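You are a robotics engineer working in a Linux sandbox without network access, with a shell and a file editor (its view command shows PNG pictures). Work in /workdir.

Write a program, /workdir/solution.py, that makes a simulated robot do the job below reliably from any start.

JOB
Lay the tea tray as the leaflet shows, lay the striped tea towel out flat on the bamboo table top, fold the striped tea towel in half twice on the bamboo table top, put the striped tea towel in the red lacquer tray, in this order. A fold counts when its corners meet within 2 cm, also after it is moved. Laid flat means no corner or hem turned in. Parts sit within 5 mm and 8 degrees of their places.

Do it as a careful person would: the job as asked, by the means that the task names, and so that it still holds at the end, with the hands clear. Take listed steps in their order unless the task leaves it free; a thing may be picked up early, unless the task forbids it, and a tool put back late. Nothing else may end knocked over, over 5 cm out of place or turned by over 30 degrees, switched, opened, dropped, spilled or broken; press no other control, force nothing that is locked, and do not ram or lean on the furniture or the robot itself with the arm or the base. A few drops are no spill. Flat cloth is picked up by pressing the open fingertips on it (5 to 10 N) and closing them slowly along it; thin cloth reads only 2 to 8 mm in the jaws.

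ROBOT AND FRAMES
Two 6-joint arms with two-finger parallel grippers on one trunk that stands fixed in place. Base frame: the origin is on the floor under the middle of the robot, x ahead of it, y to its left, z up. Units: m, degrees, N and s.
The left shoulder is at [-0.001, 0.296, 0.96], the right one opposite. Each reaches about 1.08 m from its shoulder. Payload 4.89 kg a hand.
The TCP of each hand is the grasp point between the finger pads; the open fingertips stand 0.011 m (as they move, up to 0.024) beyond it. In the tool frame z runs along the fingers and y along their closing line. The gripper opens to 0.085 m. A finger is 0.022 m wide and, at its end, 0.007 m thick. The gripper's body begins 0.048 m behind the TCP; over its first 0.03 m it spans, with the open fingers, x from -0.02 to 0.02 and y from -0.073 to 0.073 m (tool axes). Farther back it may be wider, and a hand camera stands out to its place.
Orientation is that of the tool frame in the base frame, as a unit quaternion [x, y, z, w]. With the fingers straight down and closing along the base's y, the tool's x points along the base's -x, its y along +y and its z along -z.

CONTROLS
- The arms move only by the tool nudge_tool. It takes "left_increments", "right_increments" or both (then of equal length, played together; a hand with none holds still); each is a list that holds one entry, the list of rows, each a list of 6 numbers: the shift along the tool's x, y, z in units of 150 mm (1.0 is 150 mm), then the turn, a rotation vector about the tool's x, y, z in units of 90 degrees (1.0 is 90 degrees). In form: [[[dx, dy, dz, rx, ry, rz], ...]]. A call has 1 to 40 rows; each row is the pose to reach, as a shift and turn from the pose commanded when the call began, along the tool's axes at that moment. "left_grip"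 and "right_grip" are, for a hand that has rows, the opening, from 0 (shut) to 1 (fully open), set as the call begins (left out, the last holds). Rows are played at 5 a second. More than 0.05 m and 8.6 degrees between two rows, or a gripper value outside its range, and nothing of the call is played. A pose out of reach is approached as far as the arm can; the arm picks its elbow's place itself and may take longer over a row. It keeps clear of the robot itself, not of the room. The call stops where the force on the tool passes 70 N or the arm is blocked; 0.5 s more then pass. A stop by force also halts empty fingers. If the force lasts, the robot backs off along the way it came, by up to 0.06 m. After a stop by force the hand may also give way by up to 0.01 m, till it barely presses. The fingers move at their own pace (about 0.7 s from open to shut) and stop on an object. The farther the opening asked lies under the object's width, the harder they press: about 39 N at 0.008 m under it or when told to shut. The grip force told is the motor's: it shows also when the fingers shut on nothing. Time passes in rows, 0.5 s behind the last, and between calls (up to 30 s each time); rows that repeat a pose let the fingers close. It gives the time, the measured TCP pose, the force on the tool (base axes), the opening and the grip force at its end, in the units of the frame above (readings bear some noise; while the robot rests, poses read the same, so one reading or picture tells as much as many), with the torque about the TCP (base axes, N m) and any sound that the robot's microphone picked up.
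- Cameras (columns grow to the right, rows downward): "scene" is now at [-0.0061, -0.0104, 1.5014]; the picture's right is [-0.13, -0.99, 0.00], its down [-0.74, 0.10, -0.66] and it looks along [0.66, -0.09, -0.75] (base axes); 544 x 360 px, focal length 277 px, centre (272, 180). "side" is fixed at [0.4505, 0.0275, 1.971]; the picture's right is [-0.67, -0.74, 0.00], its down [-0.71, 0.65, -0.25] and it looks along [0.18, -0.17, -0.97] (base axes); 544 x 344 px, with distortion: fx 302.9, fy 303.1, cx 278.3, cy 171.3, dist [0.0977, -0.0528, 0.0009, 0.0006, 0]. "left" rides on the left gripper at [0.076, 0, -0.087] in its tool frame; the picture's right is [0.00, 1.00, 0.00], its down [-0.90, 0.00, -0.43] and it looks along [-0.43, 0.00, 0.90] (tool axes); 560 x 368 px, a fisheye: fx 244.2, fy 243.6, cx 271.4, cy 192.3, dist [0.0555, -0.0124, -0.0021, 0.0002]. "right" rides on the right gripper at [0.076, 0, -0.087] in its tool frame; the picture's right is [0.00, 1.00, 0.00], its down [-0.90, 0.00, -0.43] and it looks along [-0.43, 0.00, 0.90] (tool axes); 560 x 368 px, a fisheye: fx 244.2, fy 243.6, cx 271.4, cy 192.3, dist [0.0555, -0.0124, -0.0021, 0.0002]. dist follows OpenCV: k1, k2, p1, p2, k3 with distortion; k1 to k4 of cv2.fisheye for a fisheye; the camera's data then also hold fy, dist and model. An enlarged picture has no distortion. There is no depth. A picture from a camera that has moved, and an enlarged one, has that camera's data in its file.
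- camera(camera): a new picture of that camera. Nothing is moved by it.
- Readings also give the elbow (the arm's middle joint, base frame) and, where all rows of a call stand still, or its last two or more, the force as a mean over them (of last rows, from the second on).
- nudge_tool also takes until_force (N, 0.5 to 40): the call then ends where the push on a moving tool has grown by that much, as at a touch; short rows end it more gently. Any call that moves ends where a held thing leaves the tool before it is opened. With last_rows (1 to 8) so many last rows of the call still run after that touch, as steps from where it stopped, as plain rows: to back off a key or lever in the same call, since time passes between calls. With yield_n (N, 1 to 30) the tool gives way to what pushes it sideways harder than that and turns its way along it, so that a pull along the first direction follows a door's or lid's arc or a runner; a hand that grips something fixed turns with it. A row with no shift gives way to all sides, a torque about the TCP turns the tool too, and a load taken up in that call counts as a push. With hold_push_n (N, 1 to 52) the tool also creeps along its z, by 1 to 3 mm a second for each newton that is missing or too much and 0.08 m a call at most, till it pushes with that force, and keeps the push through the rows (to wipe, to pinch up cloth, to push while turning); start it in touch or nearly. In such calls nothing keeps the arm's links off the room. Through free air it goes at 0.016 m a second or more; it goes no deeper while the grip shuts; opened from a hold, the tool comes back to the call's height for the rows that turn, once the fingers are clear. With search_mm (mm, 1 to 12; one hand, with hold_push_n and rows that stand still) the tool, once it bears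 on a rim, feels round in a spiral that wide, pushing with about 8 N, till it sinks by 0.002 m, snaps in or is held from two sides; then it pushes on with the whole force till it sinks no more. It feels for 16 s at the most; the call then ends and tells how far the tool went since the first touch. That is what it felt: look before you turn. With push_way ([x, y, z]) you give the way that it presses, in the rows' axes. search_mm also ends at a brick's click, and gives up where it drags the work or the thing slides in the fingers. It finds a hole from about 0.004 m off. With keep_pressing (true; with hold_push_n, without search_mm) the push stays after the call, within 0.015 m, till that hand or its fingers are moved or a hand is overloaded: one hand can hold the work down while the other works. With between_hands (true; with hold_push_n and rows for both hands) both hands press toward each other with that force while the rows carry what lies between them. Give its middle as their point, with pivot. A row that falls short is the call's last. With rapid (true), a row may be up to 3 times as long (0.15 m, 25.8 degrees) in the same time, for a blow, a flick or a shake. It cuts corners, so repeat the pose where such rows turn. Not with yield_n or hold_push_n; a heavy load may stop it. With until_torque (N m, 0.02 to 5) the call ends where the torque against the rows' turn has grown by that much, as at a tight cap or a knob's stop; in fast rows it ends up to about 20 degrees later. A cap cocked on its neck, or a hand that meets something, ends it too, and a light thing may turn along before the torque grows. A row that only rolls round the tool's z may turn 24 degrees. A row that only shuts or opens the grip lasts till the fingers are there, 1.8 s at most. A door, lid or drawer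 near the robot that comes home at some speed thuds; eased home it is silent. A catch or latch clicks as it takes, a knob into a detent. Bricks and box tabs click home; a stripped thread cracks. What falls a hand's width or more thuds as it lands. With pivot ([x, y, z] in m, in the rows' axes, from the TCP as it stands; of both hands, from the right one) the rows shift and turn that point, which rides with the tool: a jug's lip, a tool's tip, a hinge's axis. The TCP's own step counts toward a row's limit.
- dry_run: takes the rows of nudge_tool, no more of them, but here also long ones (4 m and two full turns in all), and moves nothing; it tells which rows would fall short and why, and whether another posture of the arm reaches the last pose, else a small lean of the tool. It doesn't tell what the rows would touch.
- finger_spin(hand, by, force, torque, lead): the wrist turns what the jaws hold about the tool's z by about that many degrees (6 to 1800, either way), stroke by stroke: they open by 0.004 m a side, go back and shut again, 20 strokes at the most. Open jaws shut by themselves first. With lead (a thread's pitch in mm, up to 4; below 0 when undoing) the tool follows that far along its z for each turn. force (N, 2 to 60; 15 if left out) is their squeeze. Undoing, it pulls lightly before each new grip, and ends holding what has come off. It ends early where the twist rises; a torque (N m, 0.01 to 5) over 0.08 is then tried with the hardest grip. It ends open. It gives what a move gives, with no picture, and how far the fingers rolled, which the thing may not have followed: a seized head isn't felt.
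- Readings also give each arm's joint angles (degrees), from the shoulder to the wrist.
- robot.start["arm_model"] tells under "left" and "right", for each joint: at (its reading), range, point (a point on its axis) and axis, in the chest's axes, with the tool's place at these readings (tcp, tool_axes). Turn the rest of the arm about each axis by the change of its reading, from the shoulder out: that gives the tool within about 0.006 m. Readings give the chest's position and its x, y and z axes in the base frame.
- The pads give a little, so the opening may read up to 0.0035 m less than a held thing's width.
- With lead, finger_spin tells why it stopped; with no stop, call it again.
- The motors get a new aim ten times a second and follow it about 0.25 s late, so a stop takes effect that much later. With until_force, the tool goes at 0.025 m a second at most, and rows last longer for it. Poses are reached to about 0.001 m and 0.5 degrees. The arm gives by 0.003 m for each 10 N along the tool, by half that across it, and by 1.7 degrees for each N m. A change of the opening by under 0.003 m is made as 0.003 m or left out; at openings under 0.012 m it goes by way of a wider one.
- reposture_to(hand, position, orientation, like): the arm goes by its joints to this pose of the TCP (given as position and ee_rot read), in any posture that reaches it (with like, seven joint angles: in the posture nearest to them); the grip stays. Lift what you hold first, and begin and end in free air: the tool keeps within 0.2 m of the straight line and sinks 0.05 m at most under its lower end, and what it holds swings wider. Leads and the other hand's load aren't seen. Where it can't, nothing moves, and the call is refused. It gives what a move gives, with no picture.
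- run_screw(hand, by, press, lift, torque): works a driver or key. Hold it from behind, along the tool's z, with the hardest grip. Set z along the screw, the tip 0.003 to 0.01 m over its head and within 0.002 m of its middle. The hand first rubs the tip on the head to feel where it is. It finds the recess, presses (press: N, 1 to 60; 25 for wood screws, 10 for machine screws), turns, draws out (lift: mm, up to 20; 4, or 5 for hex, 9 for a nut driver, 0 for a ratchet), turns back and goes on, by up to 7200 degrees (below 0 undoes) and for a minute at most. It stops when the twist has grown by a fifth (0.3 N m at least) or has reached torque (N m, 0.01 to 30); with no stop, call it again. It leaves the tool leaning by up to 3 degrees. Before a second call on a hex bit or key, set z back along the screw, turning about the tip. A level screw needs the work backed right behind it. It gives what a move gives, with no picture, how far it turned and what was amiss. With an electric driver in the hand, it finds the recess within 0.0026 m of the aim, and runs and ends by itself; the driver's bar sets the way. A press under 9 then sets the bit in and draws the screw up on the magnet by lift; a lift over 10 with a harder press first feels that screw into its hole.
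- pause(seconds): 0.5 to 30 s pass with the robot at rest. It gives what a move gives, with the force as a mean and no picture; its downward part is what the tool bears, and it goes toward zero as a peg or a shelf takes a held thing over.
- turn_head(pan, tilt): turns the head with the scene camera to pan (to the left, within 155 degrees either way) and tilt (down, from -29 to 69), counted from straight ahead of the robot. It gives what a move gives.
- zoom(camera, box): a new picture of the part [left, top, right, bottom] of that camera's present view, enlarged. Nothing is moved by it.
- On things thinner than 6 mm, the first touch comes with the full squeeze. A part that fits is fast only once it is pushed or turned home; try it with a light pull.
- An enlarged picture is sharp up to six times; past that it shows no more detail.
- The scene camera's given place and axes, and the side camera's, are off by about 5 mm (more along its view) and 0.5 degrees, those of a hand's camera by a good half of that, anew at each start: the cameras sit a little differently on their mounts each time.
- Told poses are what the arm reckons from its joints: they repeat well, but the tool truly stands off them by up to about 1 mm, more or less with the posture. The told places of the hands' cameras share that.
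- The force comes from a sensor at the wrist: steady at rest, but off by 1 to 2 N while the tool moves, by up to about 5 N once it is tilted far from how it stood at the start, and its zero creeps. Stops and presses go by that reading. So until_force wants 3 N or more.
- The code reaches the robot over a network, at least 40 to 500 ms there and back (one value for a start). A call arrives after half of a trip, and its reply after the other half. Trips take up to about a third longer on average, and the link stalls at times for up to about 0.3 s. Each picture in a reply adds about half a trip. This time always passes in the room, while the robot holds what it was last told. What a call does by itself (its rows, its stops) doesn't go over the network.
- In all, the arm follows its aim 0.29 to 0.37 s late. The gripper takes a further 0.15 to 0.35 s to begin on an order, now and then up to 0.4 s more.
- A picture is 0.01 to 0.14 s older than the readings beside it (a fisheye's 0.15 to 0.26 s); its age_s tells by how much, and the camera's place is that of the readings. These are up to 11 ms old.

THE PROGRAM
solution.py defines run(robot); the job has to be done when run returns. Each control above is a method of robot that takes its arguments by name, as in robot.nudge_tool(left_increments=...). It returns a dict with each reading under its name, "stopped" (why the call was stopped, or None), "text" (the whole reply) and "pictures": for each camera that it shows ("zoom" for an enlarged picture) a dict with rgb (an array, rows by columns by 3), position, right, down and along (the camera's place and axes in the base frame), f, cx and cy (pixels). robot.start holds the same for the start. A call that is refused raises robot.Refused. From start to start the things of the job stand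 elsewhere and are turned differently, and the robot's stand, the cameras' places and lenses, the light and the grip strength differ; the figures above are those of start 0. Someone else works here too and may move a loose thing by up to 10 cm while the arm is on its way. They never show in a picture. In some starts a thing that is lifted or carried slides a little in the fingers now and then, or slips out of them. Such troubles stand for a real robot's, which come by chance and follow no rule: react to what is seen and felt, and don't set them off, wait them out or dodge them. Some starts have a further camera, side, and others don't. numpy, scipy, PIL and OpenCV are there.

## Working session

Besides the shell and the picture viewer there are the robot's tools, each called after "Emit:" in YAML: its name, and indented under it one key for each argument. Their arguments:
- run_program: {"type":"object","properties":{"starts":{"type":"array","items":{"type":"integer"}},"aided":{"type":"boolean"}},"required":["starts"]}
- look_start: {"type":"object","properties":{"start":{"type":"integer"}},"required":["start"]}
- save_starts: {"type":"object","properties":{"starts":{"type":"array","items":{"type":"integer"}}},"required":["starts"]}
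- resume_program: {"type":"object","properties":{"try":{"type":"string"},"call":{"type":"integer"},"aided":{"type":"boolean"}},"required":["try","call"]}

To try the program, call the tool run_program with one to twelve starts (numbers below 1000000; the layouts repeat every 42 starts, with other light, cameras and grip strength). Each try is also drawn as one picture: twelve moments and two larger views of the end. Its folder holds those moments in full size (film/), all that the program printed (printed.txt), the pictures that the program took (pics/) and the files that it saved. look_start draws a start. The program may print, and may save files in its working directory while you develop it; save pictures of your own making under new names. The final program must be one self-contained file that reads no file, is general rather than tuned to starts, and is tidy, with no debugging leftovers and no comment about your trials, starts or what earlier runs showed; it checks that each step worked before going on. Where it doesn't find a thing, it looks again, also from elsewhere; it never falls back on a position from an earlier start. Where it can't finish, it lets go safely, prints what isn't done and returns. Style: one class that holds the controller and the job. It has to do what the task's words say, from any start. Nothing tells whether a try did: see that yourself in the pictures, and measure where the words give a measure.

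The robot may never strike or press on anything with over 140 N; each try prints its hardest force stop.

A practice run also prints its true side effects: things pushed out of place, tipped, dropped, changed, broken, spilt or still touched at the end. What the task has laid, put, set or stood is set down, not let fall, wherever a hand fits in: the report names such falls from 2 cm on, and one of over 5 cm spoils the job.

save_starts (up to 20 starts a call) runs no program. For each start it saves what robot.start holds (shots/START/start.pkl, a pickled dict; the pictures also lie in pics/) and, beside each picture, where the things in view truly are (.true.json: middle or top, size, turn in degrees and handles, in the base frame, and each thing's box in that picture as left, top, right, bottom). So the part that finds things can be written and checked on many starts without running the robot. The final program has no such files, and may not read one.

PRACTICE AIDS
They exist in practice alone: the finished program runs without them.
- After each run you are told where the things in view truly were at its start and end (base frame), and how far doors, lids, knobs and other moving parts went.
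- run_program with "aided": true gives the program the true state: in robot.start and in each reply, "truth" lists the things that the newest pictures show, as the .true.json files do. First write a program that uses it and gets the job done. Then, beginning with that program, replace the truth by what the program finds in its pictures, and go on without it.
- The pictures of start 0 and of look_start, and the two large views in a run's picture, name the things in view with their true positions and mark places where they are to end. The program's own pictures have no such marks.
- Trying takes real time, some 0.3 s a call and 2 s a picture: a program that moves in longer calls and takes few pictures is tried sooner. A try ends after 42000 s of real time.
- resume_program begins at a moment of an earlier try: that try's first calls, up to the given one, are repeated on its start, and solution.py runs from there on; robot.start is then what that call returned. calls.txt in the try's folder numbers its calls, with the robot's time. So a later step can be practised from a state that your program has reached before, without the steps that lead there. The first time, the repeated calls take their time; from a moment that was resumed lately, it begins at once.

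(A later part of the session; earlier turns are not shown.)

Emit:
run_program:
  starts: [300,378,380,479,342,551,33,339,405,520,531,86]
  aided: true

```text
start 300: the program ran to its end; ended at 28 s after 18 calls; force stops 0; side effects: none; picture: runs/090_start300/film.png
truly, at the start (base frame, m): clay teapot middle [0.687, -0.609, 0.767], turned 62.0 degrees; teapot lid middle [0.559, -0.62, 0.754], turned -34.0 degrees; small tea cup middle [0.581, -0.49, 0.756], turned -111.0 degrees; small tea cup middle [0.666, -0.449, 0.756], turned 121.0 degrees; small tea cup middle [0.772, -0.358, 0.756], turned 86.0 degrees; striped tea towel middle [0.81, -0.229, 0.762], its own corners [[0.774, -0.117, 0.741], [0.774, -0.245, 0.741], [0.854, -0.331, 0.741], [0.926, -0.161, 0.751]], 25% lying open; bamboo table top top [0.884, -0.22, 0.74], turned -90.0 degrees; towel tray top [0.725, 0.075, 0.744], turned -86.0 degrees; red lacquer tray middle [0.725, 0.075, 0.749], turned -86.0 degrees
truly, at the end (base frame, m): clay teapot middle [0.687, -0.609, 0.767], turned 62.0 degrees; teapot lid middle [0.559, -0.62, 0.754], turned -34.0 degrees; small tea cup middle [0.581, -0.49, 0.756], turned -111.0 degrees; small tea cup middle [0.666, -0.449, 0.756], turned 121.0 degrees; small tea cup middle [0.772, -0.358, 0.756], turned 86.0 degrees; striped tea towel middle [0.81, -0.229, 0.762], its own corners [[0.774, -0.117, 0.741], [0.774, -0.245, 0.741], [0.854, -0.331, 0.741], [0.926, -0.161, 0.751]], 25% lying open; bamboo table top top [0.884, -0.22, 0.74], turned -90.0 degrees; towel tray top [0.725, 0.075, 0.744], turned -86.0 degrees; red lacquer tray middle [0.725, 0.075, 0.749], turned -86.0 degrees; leaflet middle [1.034, -0.377,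 0.873], turned -86.0 degrees

start 378: the program ran to its end; ended at 29 s after 18 calls; force stops 0; side effects: none; picture: runs/090_start378/film.png
truly, at the start (base frame, m): clay teapot middle [0.616, -0.485, 0.767], turned -85.0 degrees; teapot lid middle [0.533, -0.399, 0.754], turned -167.0 degrees; small tea cup middle [0.576, -0.161, 0.756], turned -163.0 degrees; small tea cup middle [0.538, -0.29, 0.756], turned 76.0 degrees; small tea cup middle [0.773, -0.27, 0.756], turned 49.0 degrees; striped tea towel middle [0.71, -0.041, 0.76], its own corners [[0.745, 0.074, 0.741], [0.672, -0.015, 0.742], [0.694, -0.167, 0.741], [0.753, 0.017, 0.758]], 23% lying open; bamboo table top top [0.834, -0.12, 0.74], turned -90.0 degrees; towel tray top [0.635, 0.181, 0.744], turned -89.0 degrees; red lacquer tray middle [0.635, 0.181, 0.749], turned -89.0 degrees
truly, at the end (base frame, m): clay teapot middle [0.616, -0.485, 0.767], turned -85.0 degrees; teapot lid middle [0.533, -0.399, 0.754], turned -167.0 degrees; small tea cup middle [0.576, -0.161, 0.756], turned -163.0 degrees; small tea cup middle [0.538, -0.29, 0.756], turned 76.0 degrees; small tea cup middle [0.773, -0.27, 0.756], turned 49.0 degrees; striped tea towel middle [0.71, -0.041, 0.76], its own corners [[0.745, 0.074, 0.741], [0.672, -0.015, 0.742], [0.694, -0.167, 0.741], [0.753, 0.017, 0.758]], 23% lying open; bamboo table top top [0.834, -0.12, 0.74], turned -90.0 degrees; towel tray top [0.635, 0.181, 0.744], turned -89.0 degrees; red lacquer tray middle [0.635, 0.181, 0.749], turned -89.0 degrees

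start 380: the program ran to its end; ended at 35 s after 18 calls; force stops 0; side effects: none; picture: runs/090_start380/film.png
truly, at the start (base frame, m): clay teapot middle [0.604, -0.494, 0.767], turned -87.0 degrees; teapot lid middle [0.499, -0.543, 0.754], turned -34.0 degrees; small tea cup middle [0.503, -0.316, 0.756], turned -95.0 degrees; small tea cup middle [0.572, -0.367, 0.756], turned -180.0 degrees; small tea cup middle [0.616, -0.247, 0.756], turned -159.0 degrees; striped tea towel middle [0.78, -0.132, 0.759], its own corners [[0.768, -0.012, 0.741], [0.74, -0.129, 0.742], [0.78, -0.25, 0.741], [0.836, -0.078, 0.76]], 22% lying open; bamboo table top top [0.784, -0.12, 0.74], turned -90.0 degrees; towel tray top [0.639, 0.199, 0.744], turned -103.0 degrees; red lacquer tray middle [0.639, 0.199, 0.749], turned -103.0 degrees; tea tray middle [0.734, -0.435, 0.751], turned -90.0 degrees
truly, at the end (base frame, m): clay teapot middle [0.604, -0.494, 0.767], turned -87.0 degrees; teapot lid middle [0.499, -0.543, 0.754], turned -34.0 degrees; small tea cup middle [0.503, -0.316, 0.756], turned -95.0 degrees; small tea cup middle [0.572, -0.367, 0.756], turned -180.0 degrees; small tea cup middle [0.616, -0.247, 0.756], turned -159.0 degrees; striped tea towel middle [0.78, -0.132, 0.759], its own corners [[0.768, -0.012, 0.741], [0.74, -0.129, 0.742], [0.78, -0.25, 0.741], [0.836, -0.078, 0.76]], 22% lying open; bamboo table top top [0.784, -0.12, 0.74], turned -90.0 degrees; towel tray top [0.639, 0.199, 0.744], turned -103.0 degrees; red lacquer tray middle [0.639, 0.199, 0.749], turned -103.0 degrees

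start 479: the program ran to its end; ended at 30 s after 18 calls; force stops 0; side effects: none; picture: runs/090_start479/film.png
truly, at the start (base frame, m): clay teapot middle [0.679, -0.556, 0.767], turned -101.0 degrees; teapot lid middle [0.583, -0.567, 0.754], turned 85.0 degrees; small tea cup middle [0.581, -0.428, 0.756], turned 78.0 degrees; small tea cup middle [0.705, -0.418, 0.756], turned 106.0 degrees; small tea cup middle [0.616, -0.323, 0.756], turned -90.0 degrees; striped tea towel middle [0.746, -0.121, 0.76], its own corners [[0.762, -0.004, 0.741], [0.703, -0.107, 0.742], [0.754, -0.238, 0.741], [0.842, -0.033, 0.76]], 23% lying open; bamboo table top top [0.884, -0.17, 0.74], turned -90.0 degrees; towel tray top [0.793, 0.146, 0.744], turned -102.0 degrees; red lacquer tray middle [0.793, 0.146, 0.749], turned -102.0 degrees
truly, at the end (base frame, m): clay teapot middle [0.679, -0.556, 0.767], turned -101.0 degrees; teapot lid middle [0.583, -0.567, 0.754], turned 85.0 degrees; small tea cup middle [0.581, -0.428, 0.756], turned 78.0 degrees; small tea cup middle [0.705, -0.418, 0.756], turned 106.0 degrees; small tea cup middle [0.616, -0.323, 0.756], turned -90.0 degrees; striped tea towel middle [0.746, -0.121, 0.76], its own corners [[0.762, -0.004, 0.741], [0.703, -0.107, 0.742], [0.754, -0.238, 0.741], [0.842, -0.033, 0.76]], 23% lying open; bamboo table top top [0.884, -0.17, 0.74], turned -90.0 degrees; towel tray top [0.793, 0.146, 0.744], turned -102.0 degrees; red lacquer tray middle [0.793, 0.146, 0.749], turned -102.0 degrees

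start 342: the program ran to its end; ended at 32 s after 18 calls; force stops 0; side effects: none; picture: runs/090_start342/film.png
truly, at the start (base frame, m): clay teapot middle [0.687, -0.609, 0.767], turned 62.0 degrees; teapot lid middle [0.559, -0.62, 0.754], turned -34.0 degrees; small tea cup middle [0.581, -0.49, 0.756], turned -111.0 degrees; small tea cup middle [0.666, -0.449, 0.756], turned 121.0 degrees; small tea cup middle [0.772, -0.358, 0.756], turned 86.0 degrees; striped tea towel middle [0.81, -0.229, 0.762], its own corners [[0.774, -0.117, 0.741], [0.774, -0.245, 0.741], [0.854, -0.331, 0.741], [0.926, -0.161, 0.751]], 25% lying open; bamboo table top top [0.884, -0.22, 0.74], turned -90.0 degrees; towel tray top [0.725, 0.075, 0.744], turned -86.0 degrees; red lacquer tray middle [0.725, 0.075, 0.749], turned -86.0 degrees
truly, at the end (base frame, m): clay teapot middle [0.687, -0.609, 0.767], turned 62.0 degrees; teapot lid middle [0.559, -0.62, 0.754], turned -34.0 degrees; small tea cup middle [0.581, -0.49, 0.756], turned -111.0 degrees; small tea cup middle [0.666, -0.449, 0.756], turned 121.0 degrees; small tea cup middle [0.772, -0.358, 0.756], turned 86.0 degrees; striped tea towel middle [0.81, -0.229, 0.762], its own corners [[0.774, -0.117, 0.741], [0.774, -0.245, 0.741], [0.854, -0.331, 0.741], [0.926, -0.161, 0.751]], 25% lying open; bamboo table top top [0.884, -0.22, 0.74], turned -90.0 degrees; towel tray top [0.725, 0.075, 0.744], turned -86.0 degrees; red lacquer tray middle [0.725, 0.075, 0.749], turned -86.0 degrees; leaflet middle [1.034, -0.377, 0.873], turned -86.0 degrees

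start 551: the program ran to its end; ended at 38 s after 18 calls; force stops 0; side effects: none; picture: runs/090_start551/film.png
truly, at the start (base frame, m): clay teapot middle [0.679, -0.547, 0.767], turned 61.0 degrees; teapot lid middle [0.572, -0.613, 0.754], turned 145.0 degrees; small tea cup middle [0.552, -0.524, 0.756], turned 69.0 degrees; small tea cup middle [0.609, -0.358, 0.756], turned 66.0 degrees; small tea cup middle [0.712, -0.301, 0.756], turned 77.0 degrees; striped tea towel middle [0.787, -0.189, 0.76], its own corners [[0.755, -0.068, 0.741], [0.753, -0.191, 0.741], [0.815, -0.295, 0.741], [0.907, -0.181, 0.741]], 24% lying open; bamboo table top top [0.884, -0.22, 0.74], turned -90.0 degrees; towel tray top [0.781, 0.077, 0.744], turned -109.0 degrees; red lacquer tray middle [0.781, 0.077, 0.749], turned -109.0 degrees; tea tray middle [0.834, -0.535, 0.751], turned -90.0 degrees
truly, at the end (base frame, m): clay teapot middle [0.679, -0.547, 0.767], turned 61.0 degrees; teapot lid middle [0.572, -0.613, 0.754], turned 145.0 degrees; small tea cup middle [0.552, -0.524, 0.756], turned 69.0 degrees; small tea cup middle [0.609, -0.358, 0.756], turned 66.0 degrees; small tea cup middle [0.712, -0.301, 0.756], turned 77.0 degrees; striped tea towel middle [0.787, -0.189, 0.76], its own corners [[0.755, -0.068, 0.741], [0.753, -0.191, 0.741], [0.815, -0.295, 0.741], [0.907, -0.181, 0.741]], 24% lying open; bamboo table top top [0.884, -0.22, 0.74], turned -90.0 degrees; towel tray top [0.781, 0.077, 0.744], turned -109.0 degrees; red lacquer tray middle [0.781, 0.077, 0.749], turned -109.0 degrees; leaflet middle [1.043, -0.332, 0.873], turned -84.0 degrees

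start 33: the program ran to its end; ended at 28 s after 18 calls; force stops 0; side effects: none; picture: runs/090_start33/film.png
truly, at the start (base frame, m): clay teapot middle [0.575, -0.417, 0.767], turned -96.0 degrees; teapot lid middle [0.528, -0.527, 0.754], turned -13.0 degrees; small tea cup middle [0.513, -0.237, 0.756], turned 57.0 degrees; small tea cup middle [0.489, -0.426, 0.756], turned -74.0 degrees; small tea cup middle [0.483, -0.349, 0.756], turned 67.0 degrees; striped tea towel middle [0.67, -0.127, 0.762], its own corners [[0.662, -0.013, 0.741], [0.631, -0.125, 0.742], [0.685, -0.248, 0.741], [0.766, -0.053, 0.768]], 22% lying open; bamboo table top top [0.784, -0.12, 0.74], turned -90.0 degrees; towel tray top [0.705, 0.169, 0.744], turned -99.0 degrees; red lacquer tray middle [0.705, 0.169, 0.749], turned -99.0 degrees
truly, at the end (base frame, m): clay teapot middle [0.575, -0.417, 0.767], turned -96.0 degrees; teapot lid middle [0.528, -0.527, 0.754], turned -13.0 degrees; small tea cup middle [0.513, -0.237, 0.756], turned 57.0 degrees; small tea cup middle [0.489, -0.426, 0.756], turned -74.0 degrees; small tea cup middle [0.483, -0.349, 0.756], turned 67.0 degrees; striped tea towel middle [0.67, -0.127, 0.762], its own corners [[0.662, -0.013, 0.741], [0.631, -0.125, 0.742], [0.685, -0.248, 0.741], [0.766, -0.053, 0.768]], 22% lying open; bamboo table top top [0.784, -0.12, 0.74], turned -90.0 degrees; towel tray top [0.705, 0.169, 0.744], turned -99.0 degrees; red lacquer tray middle [0.705, 0.169, 0.749], turned -99.0 degrees; leaflet middle [0.965, -0.236, 0.873], turned -91.0 degrees

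start 339: the program ran to its end; ended at 28 s after 18 calls; force stops 0; side effects: none; picture: runs/090_start339/film.png
truly, at the start (base frame, m): clay teapot middle [0.504, -0.56, 0.767], turned -89.0 degrees; teapot lid middle [0.438, -0.346, 0.754], turned 131.0 degrees; small tea cup middle [0.512, -0.445, 0.756], turned 67.0 degrees; small tea cup middle [0.432, -0.44, 0.756], turned -9.0 degrees; small tea cup middle [0.501, -0.226, 0.756], turned 33.0 degrees; striped tea towel middle [0.705, -0.121, 0.763], its own corners [[0.72, -0.003, 0.741], [0.67, -0.123, 0.741], [0.677, -0.247, 0.741], [0.837, -0.104, 0.741]], 26% lying open; bamboo table top top [0.734, -0.17, 0.74], turned -90.0 degrees; towel tray top [0.545, 0.129, 0.744], turned -88.0 degrees; red lacquer tray middle [0.545, 0.129, 0.749], turned -88.0 degrees; tea tray middle [0.684, -0.485, 0.751], turned -90.0 degrees
truly, at the end (base frame, m): clay teapot middle [0.504, -0.56, 0.767], turned -89.0 degrees; teapot lid middle [0.438, -0.346, 0.754], turned 131.0 degrees; small tea cup middle [0.512, -0.445, 0.756], turned 67.0 degrees; small tea cup middle [0.432, -0.44, 0.756], turned -9.0 degrees; small tea cup middle [0.501, -0.226, 0.756], turned 33.0 degrees; striped tea towel middle [0.705, -0.121, 0.763], its own corners [[0.72, -0.003, 0.741], [0.67, -0.123, 0.741], [0.677, -0.247, 0.741], [0.837, -0.104, 0.741]], 26% lying open; bamboo table top top [0.734, -0.17, 0.74], turned -90.0 degrees; towel tray top [0.545, 0.129, 0.744], turned -88.0 degrees; red lacquer tray middle [0.545, 0.129, 0.749], turned -88.0 degrees

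start 405: the program ran to its end; ended at 29 s after 18 calls; force stops 0; side effects: none; picture: runs/090_start405/film.png
truly, at the start (base frame, m): clay teapot middle [0.587, -0.589, 0.767], turned -121.0 degrees; teapot lid middle [0.465, -0.662, 0.754], turned -166.0 degrees; small tea cup middle [0.48, -0.55, 0.756], turned 99.0 degrees; small tea cup middle [0.543, -0.259, 0.756], turned 128.0 degrees; small tea cup middle [0.591, -0.427, 0.756], turned 79.0 degrees; striped tea towel middle [0.683, -0.184, 0.76], its own corners [[0.679, -0.062, 0.741], [0.641, -0.175, 0.741], [0.681, -0.297, 0.741], [0.739, -0.103, 0.761]], 25% lying open; bamboo table top top [0.784, -0.22, 0.74], turned -90.0 degrees; towel tray top [0.666, 0.101, 0.744], turned -99.0 degrees; red lacquer tray middle [0.666, 0.101, 0.749], turned -99.0 degrees
truly, at the end (base frame, m): clay teapot middle [0.587, -0.589, 0.767], turned -121.0 degrees; teapot lid middle [0.465, -0.662, 0.754], turned -166.0 degrees; small tea cup middle [0.48, -0.55, 0.756], turned 99.0 degrees; small tea cup middle [0.543, -0.259, 0.756], turned 128.0 degrees; small tea cup middle [0.591, -0.427, 0.756], turned 79.0 degrees; striped tea towel middle [0.683, -0.184, 0.76], its own corners [[0.679, -0.062, 0.741], [0.641, -0.175, 0.741], [0.681, -0.297, 0.741], [0.739, -0.103, 0.761]], 25% lying open; bamboo table top top [0.784, -0.22, 0.74], turned -90.0 degrees; towel tray top [0.666, 0.101, 0.744], turned -99.0 degrees; red lacquer tray middle [0.666, 0.101, 0.749], turned -99.0 degrees

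start 520: the program ran to its end; ended at 29 s after 18 calls; force stops 0; side effects: none; picture: runs/090_start520/film.png
truly, at the start (base frame, m): clay teapot middle [0.594, -0.469, 0.767], turned -88.0 degrees; teapot lid middle [0.497, -0.507, 0.754], turned -124.0 degrees; small tea cup middle [0.495, -0.425, 0.756], turned -100.0 degrees; small tea cup middle [0.528, -0.216, 0.756], turned -176.0 degrees; small tea cup middle [0.685, -0.263, 0.756], turned 53.0 degrees; striped tea towel middle [0.694, -0.056, 0.761], its own corners [[0.688, 0.054, 0.741], [0.654, -0.061, 0.742], [0.687, -0.172, 0.741], [0.7, 0.006, 0.77]], 19% lying open; bamboo table top top [0.784, -0.12, 0.74], turned -90.0 degrees; towel tray top [0.66, 0.197, 0.744], turned -88.0 degrees; red lacquer tray middle [0.66, 0.197, 0.749], turned -88.0 degrees; tea tray middle [0.734, -0.435, 0.751], turned -90.0 degrees; leaflet middle [0.925, -0.317, 0.873], turned -92.0 degrees
truly, at the end (base frame, m): clay teapot middle [0.594, -0.469, 0.767], turned -88.0 degrees; teapot lid middle [0.497, -0.507, 0.754], turned -124.0 degrees; small tea cup middle [0.495, -0.425, 0.756], turned -100.0 degrees; small tea cup middle [0.528, -0.216, 0.756], turned -176.0 degrees; small tea cup middle [0.685, -0.263, 0.756], turned 53.0 degrees; striped tea towel middle [0.694, -0.056, 0.761], its own corners [[0.688, 0.054, 0.741], [0.654, -0.061, 0.742], [0.687, -0.172, 0.741], [0.7, 0.006, 0.77]], 19% lying open; bamboo table top top [0.784, -0.12, 0.74], turned -90.0 degrees; towel tray top [0.66, 0.197, 0.744], turned -88.0 degrees; red lacquer tray middle [0.66, 0.197, 0.749], turned -88.0 degrees; leaflet middle [0.925, -0.317, 0.873], turned -92.0 degrees

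start 531: the program ran to its end; ended at 29 s after 18 calls; force stops 0; side effects: none; picture: runs/090_start531/film.png
truly, at the start (base frame, m): clay teapot middle [0.587, -0.589, 0.767], turned -121.0 degrees; teapot lid middle [0.465, -0.662, 0.754], turned -166.0 degrees; small tea cup middle [0.48, -0.55, 0.756], turned 99.0 degrees; small tea cup middle [0.543, -0.259, 0.756], turned 128.0 degrees; small tea cup middle [0.591, -0.427, 0.756], turned 79.0 degrees; striped tea towel middle [0.683, -0.184, 0.76], its own corners [[0.679, -0.062, 0.741], [0.641, -0.175, 0.741], [0.681, -0.297, 0.741], [0.739, -0.103, 0.761]], 25% lying open; bamboo table top top [0.784, -0.22, 0.74], turned -90.0 degrees; towel tray top [0.666, 0.101, 0.744], turned -99.0 degrees; red lacquer tray middle [0.666, 0.101, 0.749], turned -99.0 degrees
truly, at the end (base frame, m): clay teapot middle [0.587, -0.589, 0.767], turned -121.0 degrees; teapot lid middle [0.465, -0.662, 0.754], turned -166.0 degrees; small tea cup middle [0.48, -0.55, 0.756], turned 99.0 degrees; small tea cup middle [0.543, -0.259, 0.756], turned 128.0 degrees; small tea cup middle [0.591, -0.427, 0.756], turned 79.0 degrees; striped tea towel middle [0.683, -0.184, 0.76], its own corners [[0.679, -0.062, 0.741], [0.641, -0.175, 0.741], [0.681, -0.297, 0.741], [0.739, -0.103, 0.761]], 25% lying open; bamboo table top top [0.784, -0.22, 0.74], turned -90.0 degrees; towel tray top [0.666, 0.101, 0.744], turned -99.0 degrees; red lacquer tray middle [0.666, 0.101, 0.749], turned -99.0 degrees

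start 86: the program ran to its end; ended at 30 s after 18 calls; force stops 0; side effects: none; picture: runs/090_start86/film.png
truly, at the start (base frame, m): clay teapot middle [0.604, -0.493, 0.767], turned -87.0 degrees; teapot lid middle [0.5, -0.543, 0.754], turned -34.0 degrees; small tea cup middle [0.503, -0.316, 0.756], turned -95.0 degrees; small tea cup middle [0.572, -0.366, 0.756], turned -180.0 degrees; small tea cup middle [0.616, -0.247, 0.756], turned -159.0 degrees; striped tea towel middle [0.78, -0.132, 0.759], its own corners [[0.768, -0.011, 0.741], [0.74, -0.129, 0.742], [0.78, -0.25, 0.741], [0.836, -0.078, 0.76]], 22% lying open; bamboo table top top [0.784, -0.12, 0.74], turned -90.0 degrees; towel tray top [0.639, 0.199, 0.744], turned -103.0 degrees; red lacquer tray middle [0.639, 0.199, 0.749], turned -103.0 degrees; tea tray middle [0.734, -0.435, 0.751], turned -90.0 degrees
truly, at the end (base frame, m): clay teapot middle [0.604, -0.493, 0.767], turned -87.0 degrees; teapot lid middle [0.5, -0.543, 0.754], turned -34.0 degrees; small tea cup middle [0.503, -0.316, 0.756], turned -95.0 degrees; small tea cup middle [0.572, -0.366, 0.756], turned -180.0 degrees; small tea cup middle [0.616, -0.247, 0.756], turned -159.0 degrees; striped tea towel middle [0.78, -0.132, 0.759], its own corners [[0.768, -0.011, 0.741], [0.74, -0.129, 0.742], [0.78, -0.25, 0.741], [0.836, -0.078, 0.76]], 22% lying open; bamboo table top top [0.784, -0.12, 0.74], turned -90.0 degrees; towel tray top [0.639, 0.199, 0.744], turned -103.0 degrees; red lacquer tray middle [0.639, 0.199, 0.749], turned -103.0 degrees
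```

```bash
cd /workdir && ls && wc -l src/*.py
```

```text
dev
pics
runs
shots
solution.py
solution_070.py
solution_079.py
solution_080.py
src
src_033
src_035
src_042
src_044
src_051
src_052
src_059
src_064
src_065
src_066
src_067
src_068
src_069
src_080
start0
view
   83 src/00_head.py
  144 src/10_geom.py
  155 src/20_vision.py
  213 src/25_teavision.py
  201 src/30_clothvision.py
  158 src/40_ctrl.py
  326 src/50_tea.py
  541 src/60_cloth.py
    4 src/90_run.py
 1825 total
```

```bash
cd /workdir && cat dev/t105.py; echo ------; cat dev/t103.py; echo ------; cat dev/e37.py; echo -----; cat dev/mk.sh
```

```text
exec(open('/workdir/dev/t103.py').read().split('def one')[0])
import re,ast
def undo(pic,m):
    C=np.stack([pic['right'],pic['down'],pic['along']],1)@cv2.Rodrigues(m[3:])[0].T
    return {**pic,'position':pic['position']-C@m[:3],'right':C[:,0],'down':C[:,1],'along':C[:,2]}
def one(d):
    S=sorted(glob.glob(d+'/state*.pkl')); F=sorted(glob.glob(d+'/look*.pkl'))
    if not S or not F or not F[0].endswith('003.pkl'): return []
    s=pickle.load(open(S[0],'rb')); t=s['truth'].get('bamboo table top')
    if not t or s.get('front') is None: return []
    true=t[0]['top'][0]-.3505; P=[lookpic(f) for f in F[1:5]]
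    tray=find_tea_tray(P[0])
    if tray is None or P[1].get('model')=='fisheye': return []
    a=fit_mount(P[1:],tray)
    if a is None: return []
    b=fit_mount(P,a[1])
    if b is None: print('fail',d,len(find_recesses(P[0],a[1]))); return []
    sv=next(f for f in F if pickle.load(open(f,'rb'))['tag']=='survey'); p=undo(lookpic(sv),s['mount']['right'])
    e=[1000*(edge(remounted(p,m[0]),s['front'],s['wall']+.48,.15,0)-true) for m in (a,b)]
    f=[1000*(edge(remounted(P[0],m[0]),s['front'],s['wall']+.35,.15,0)-true) for m in (a,b)]
    L=open(d+'/log.txt').read().split('\n'); off=[np.nan]*2
    for i,l in enumerate(L):
        if 'stroke_out' in l and ', 2, 0.052' in l:
            c=np.array(ast.literal_eval(re.search(r'(\[\[.*?\]\])',L[i+1])[1]),float); c=c[np.argsort(c[:,2])]
            off=c[2:,:2].mean(0)-c[:2,:2].mean(0)
    return [(d[5:],*e,*f,*off,len(find_recesses(P[0],a[1])))]
R=sum(Pool(8).map(one,[d for d in sorted(glob.glob('runs/0[6-9][0-9]_start*')) if d[5:8]>='065']),[])
A=np.array([r[1:] for r in R]); print(len(A)); print(np.nanpercentile(A,[0,5,50,95,100],axis=0).round(1)); print(np.nanstd(A,0).round(2))
k=np.isfinite(A).all(1); print(k.sum(),np.corrcoef(A[k,0],A[k,4])[0,1],np.polyfit(A[k,0],A[k,4],1))
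for r in sorted(R,key=lambda r:r[1])[:6]+sorted(R,key=lambda r:r[1])[-8:]: print(r[0],np.round(r[1:],1))
------
exec(open('/workdir/dev/util.py').read())
from multiprocessing import Pool
cv2.setNumThreads(1)
def edge(pic, front, y, half, mode):
    points = grid((front, y), (0.015, half), 0.0005, TABLE)
    tone, seen = sample(pic, points)
    if mode==0: f=tone
    if mode==1: f=np.log(tone+.05)
    if mode==2: f=hues(tone)[1][...,None]
    slope = norm(ndimage.gaussian_filter1d(f, 2, axis=0, order=1, mode='nearest'))
    ok=seen.all(0)&(materials(tone)['wood'][-12:].all(0))
    if ok.sum()<40: return np.nan
    return np.median(points[slope.argmax(0),0,0][ok])
def one(d):
    S=sorted(glob.glob(d+'/state*.pkl'))
    if not S: return []
    s=pickle.load(open(S[0],'rb')); t=s['truth'].get('bamboo table top')
    if not t or s.get('front') is None: return []
    true=t[0]['top'][0]-.345; out={}
    for f in sorted(glob.glob(d+'/look*.pkl'))[:60]:
        p=pickle.load(open(f,'rb')); k=p['tag']+('F' if p.get('model')=='fisheye' else '')
        if k in('find_red_tray','survey','lay_tea_trayF') and k not in out:
            p=lookpic(f); y=s['wall']+{'find_red_tray':.6,'survey':.48,'lay_tea_trayF':.35}[k]
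            out[k]=[1000*(edge(p,s['front'],y,.15,m)-true) for m in range(3)]
    if len(out)<3: return []
    return [(d[5:],1000*(s['front']-true),*out['lay_tea_trayF'],*out['find_red_tray'],*out['survey'])]
R=sum(Pool(8).map(one,[d for d in sorted(glob.glob('runs/0[6-9][0-9]_start*')) if d[5:8]>='065']),[])
A=np.array([r[1:] for r in R]); print(len(A)); print(np.nanpercentile(A,[0,5,50,95,100],axis=0).round(1)); print(np.nanstd(A,0).round(2),np.isnan(A).sum(0))
for r in sorted(R,key=lambda r:r[1])[:5]+sorted(R,key=lambda r:r[1])[-8:]: print(r[0],np.round(r[1:],1))
------
def run(robot):
    global S
    try:
        s=S=Dev(robot); s.find_workplace(); checkpoint(s)
        s.tag='high'; spot=on_tray(s.tray,(0.015,0),TRAY_TOP)[0]
        s.travel({"right": s.leaned("right", spot + vec(0.03,0,0.35))}, grip=OPEN); s.look('right',spot,.12)
        s.tag='low'
        s.travel({"right": s.leaned("right", spot + vec(0.03,0,0.08))}, grip=OPEN); s.look('right',spot,.12)
        s.tag='survey'; s.look_down(vec(s.front+.2,s.wall+.48),.47,.31)
        s.log('END')
    except Exception: print(traceback.format_exc())
-----
cd /workdir; cat src/[0-8]*.py dev/debug.py dev/hooks.py $1 > solution.py; python3 -c "import ast;ast.parse(open('solution.py').read())"
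```

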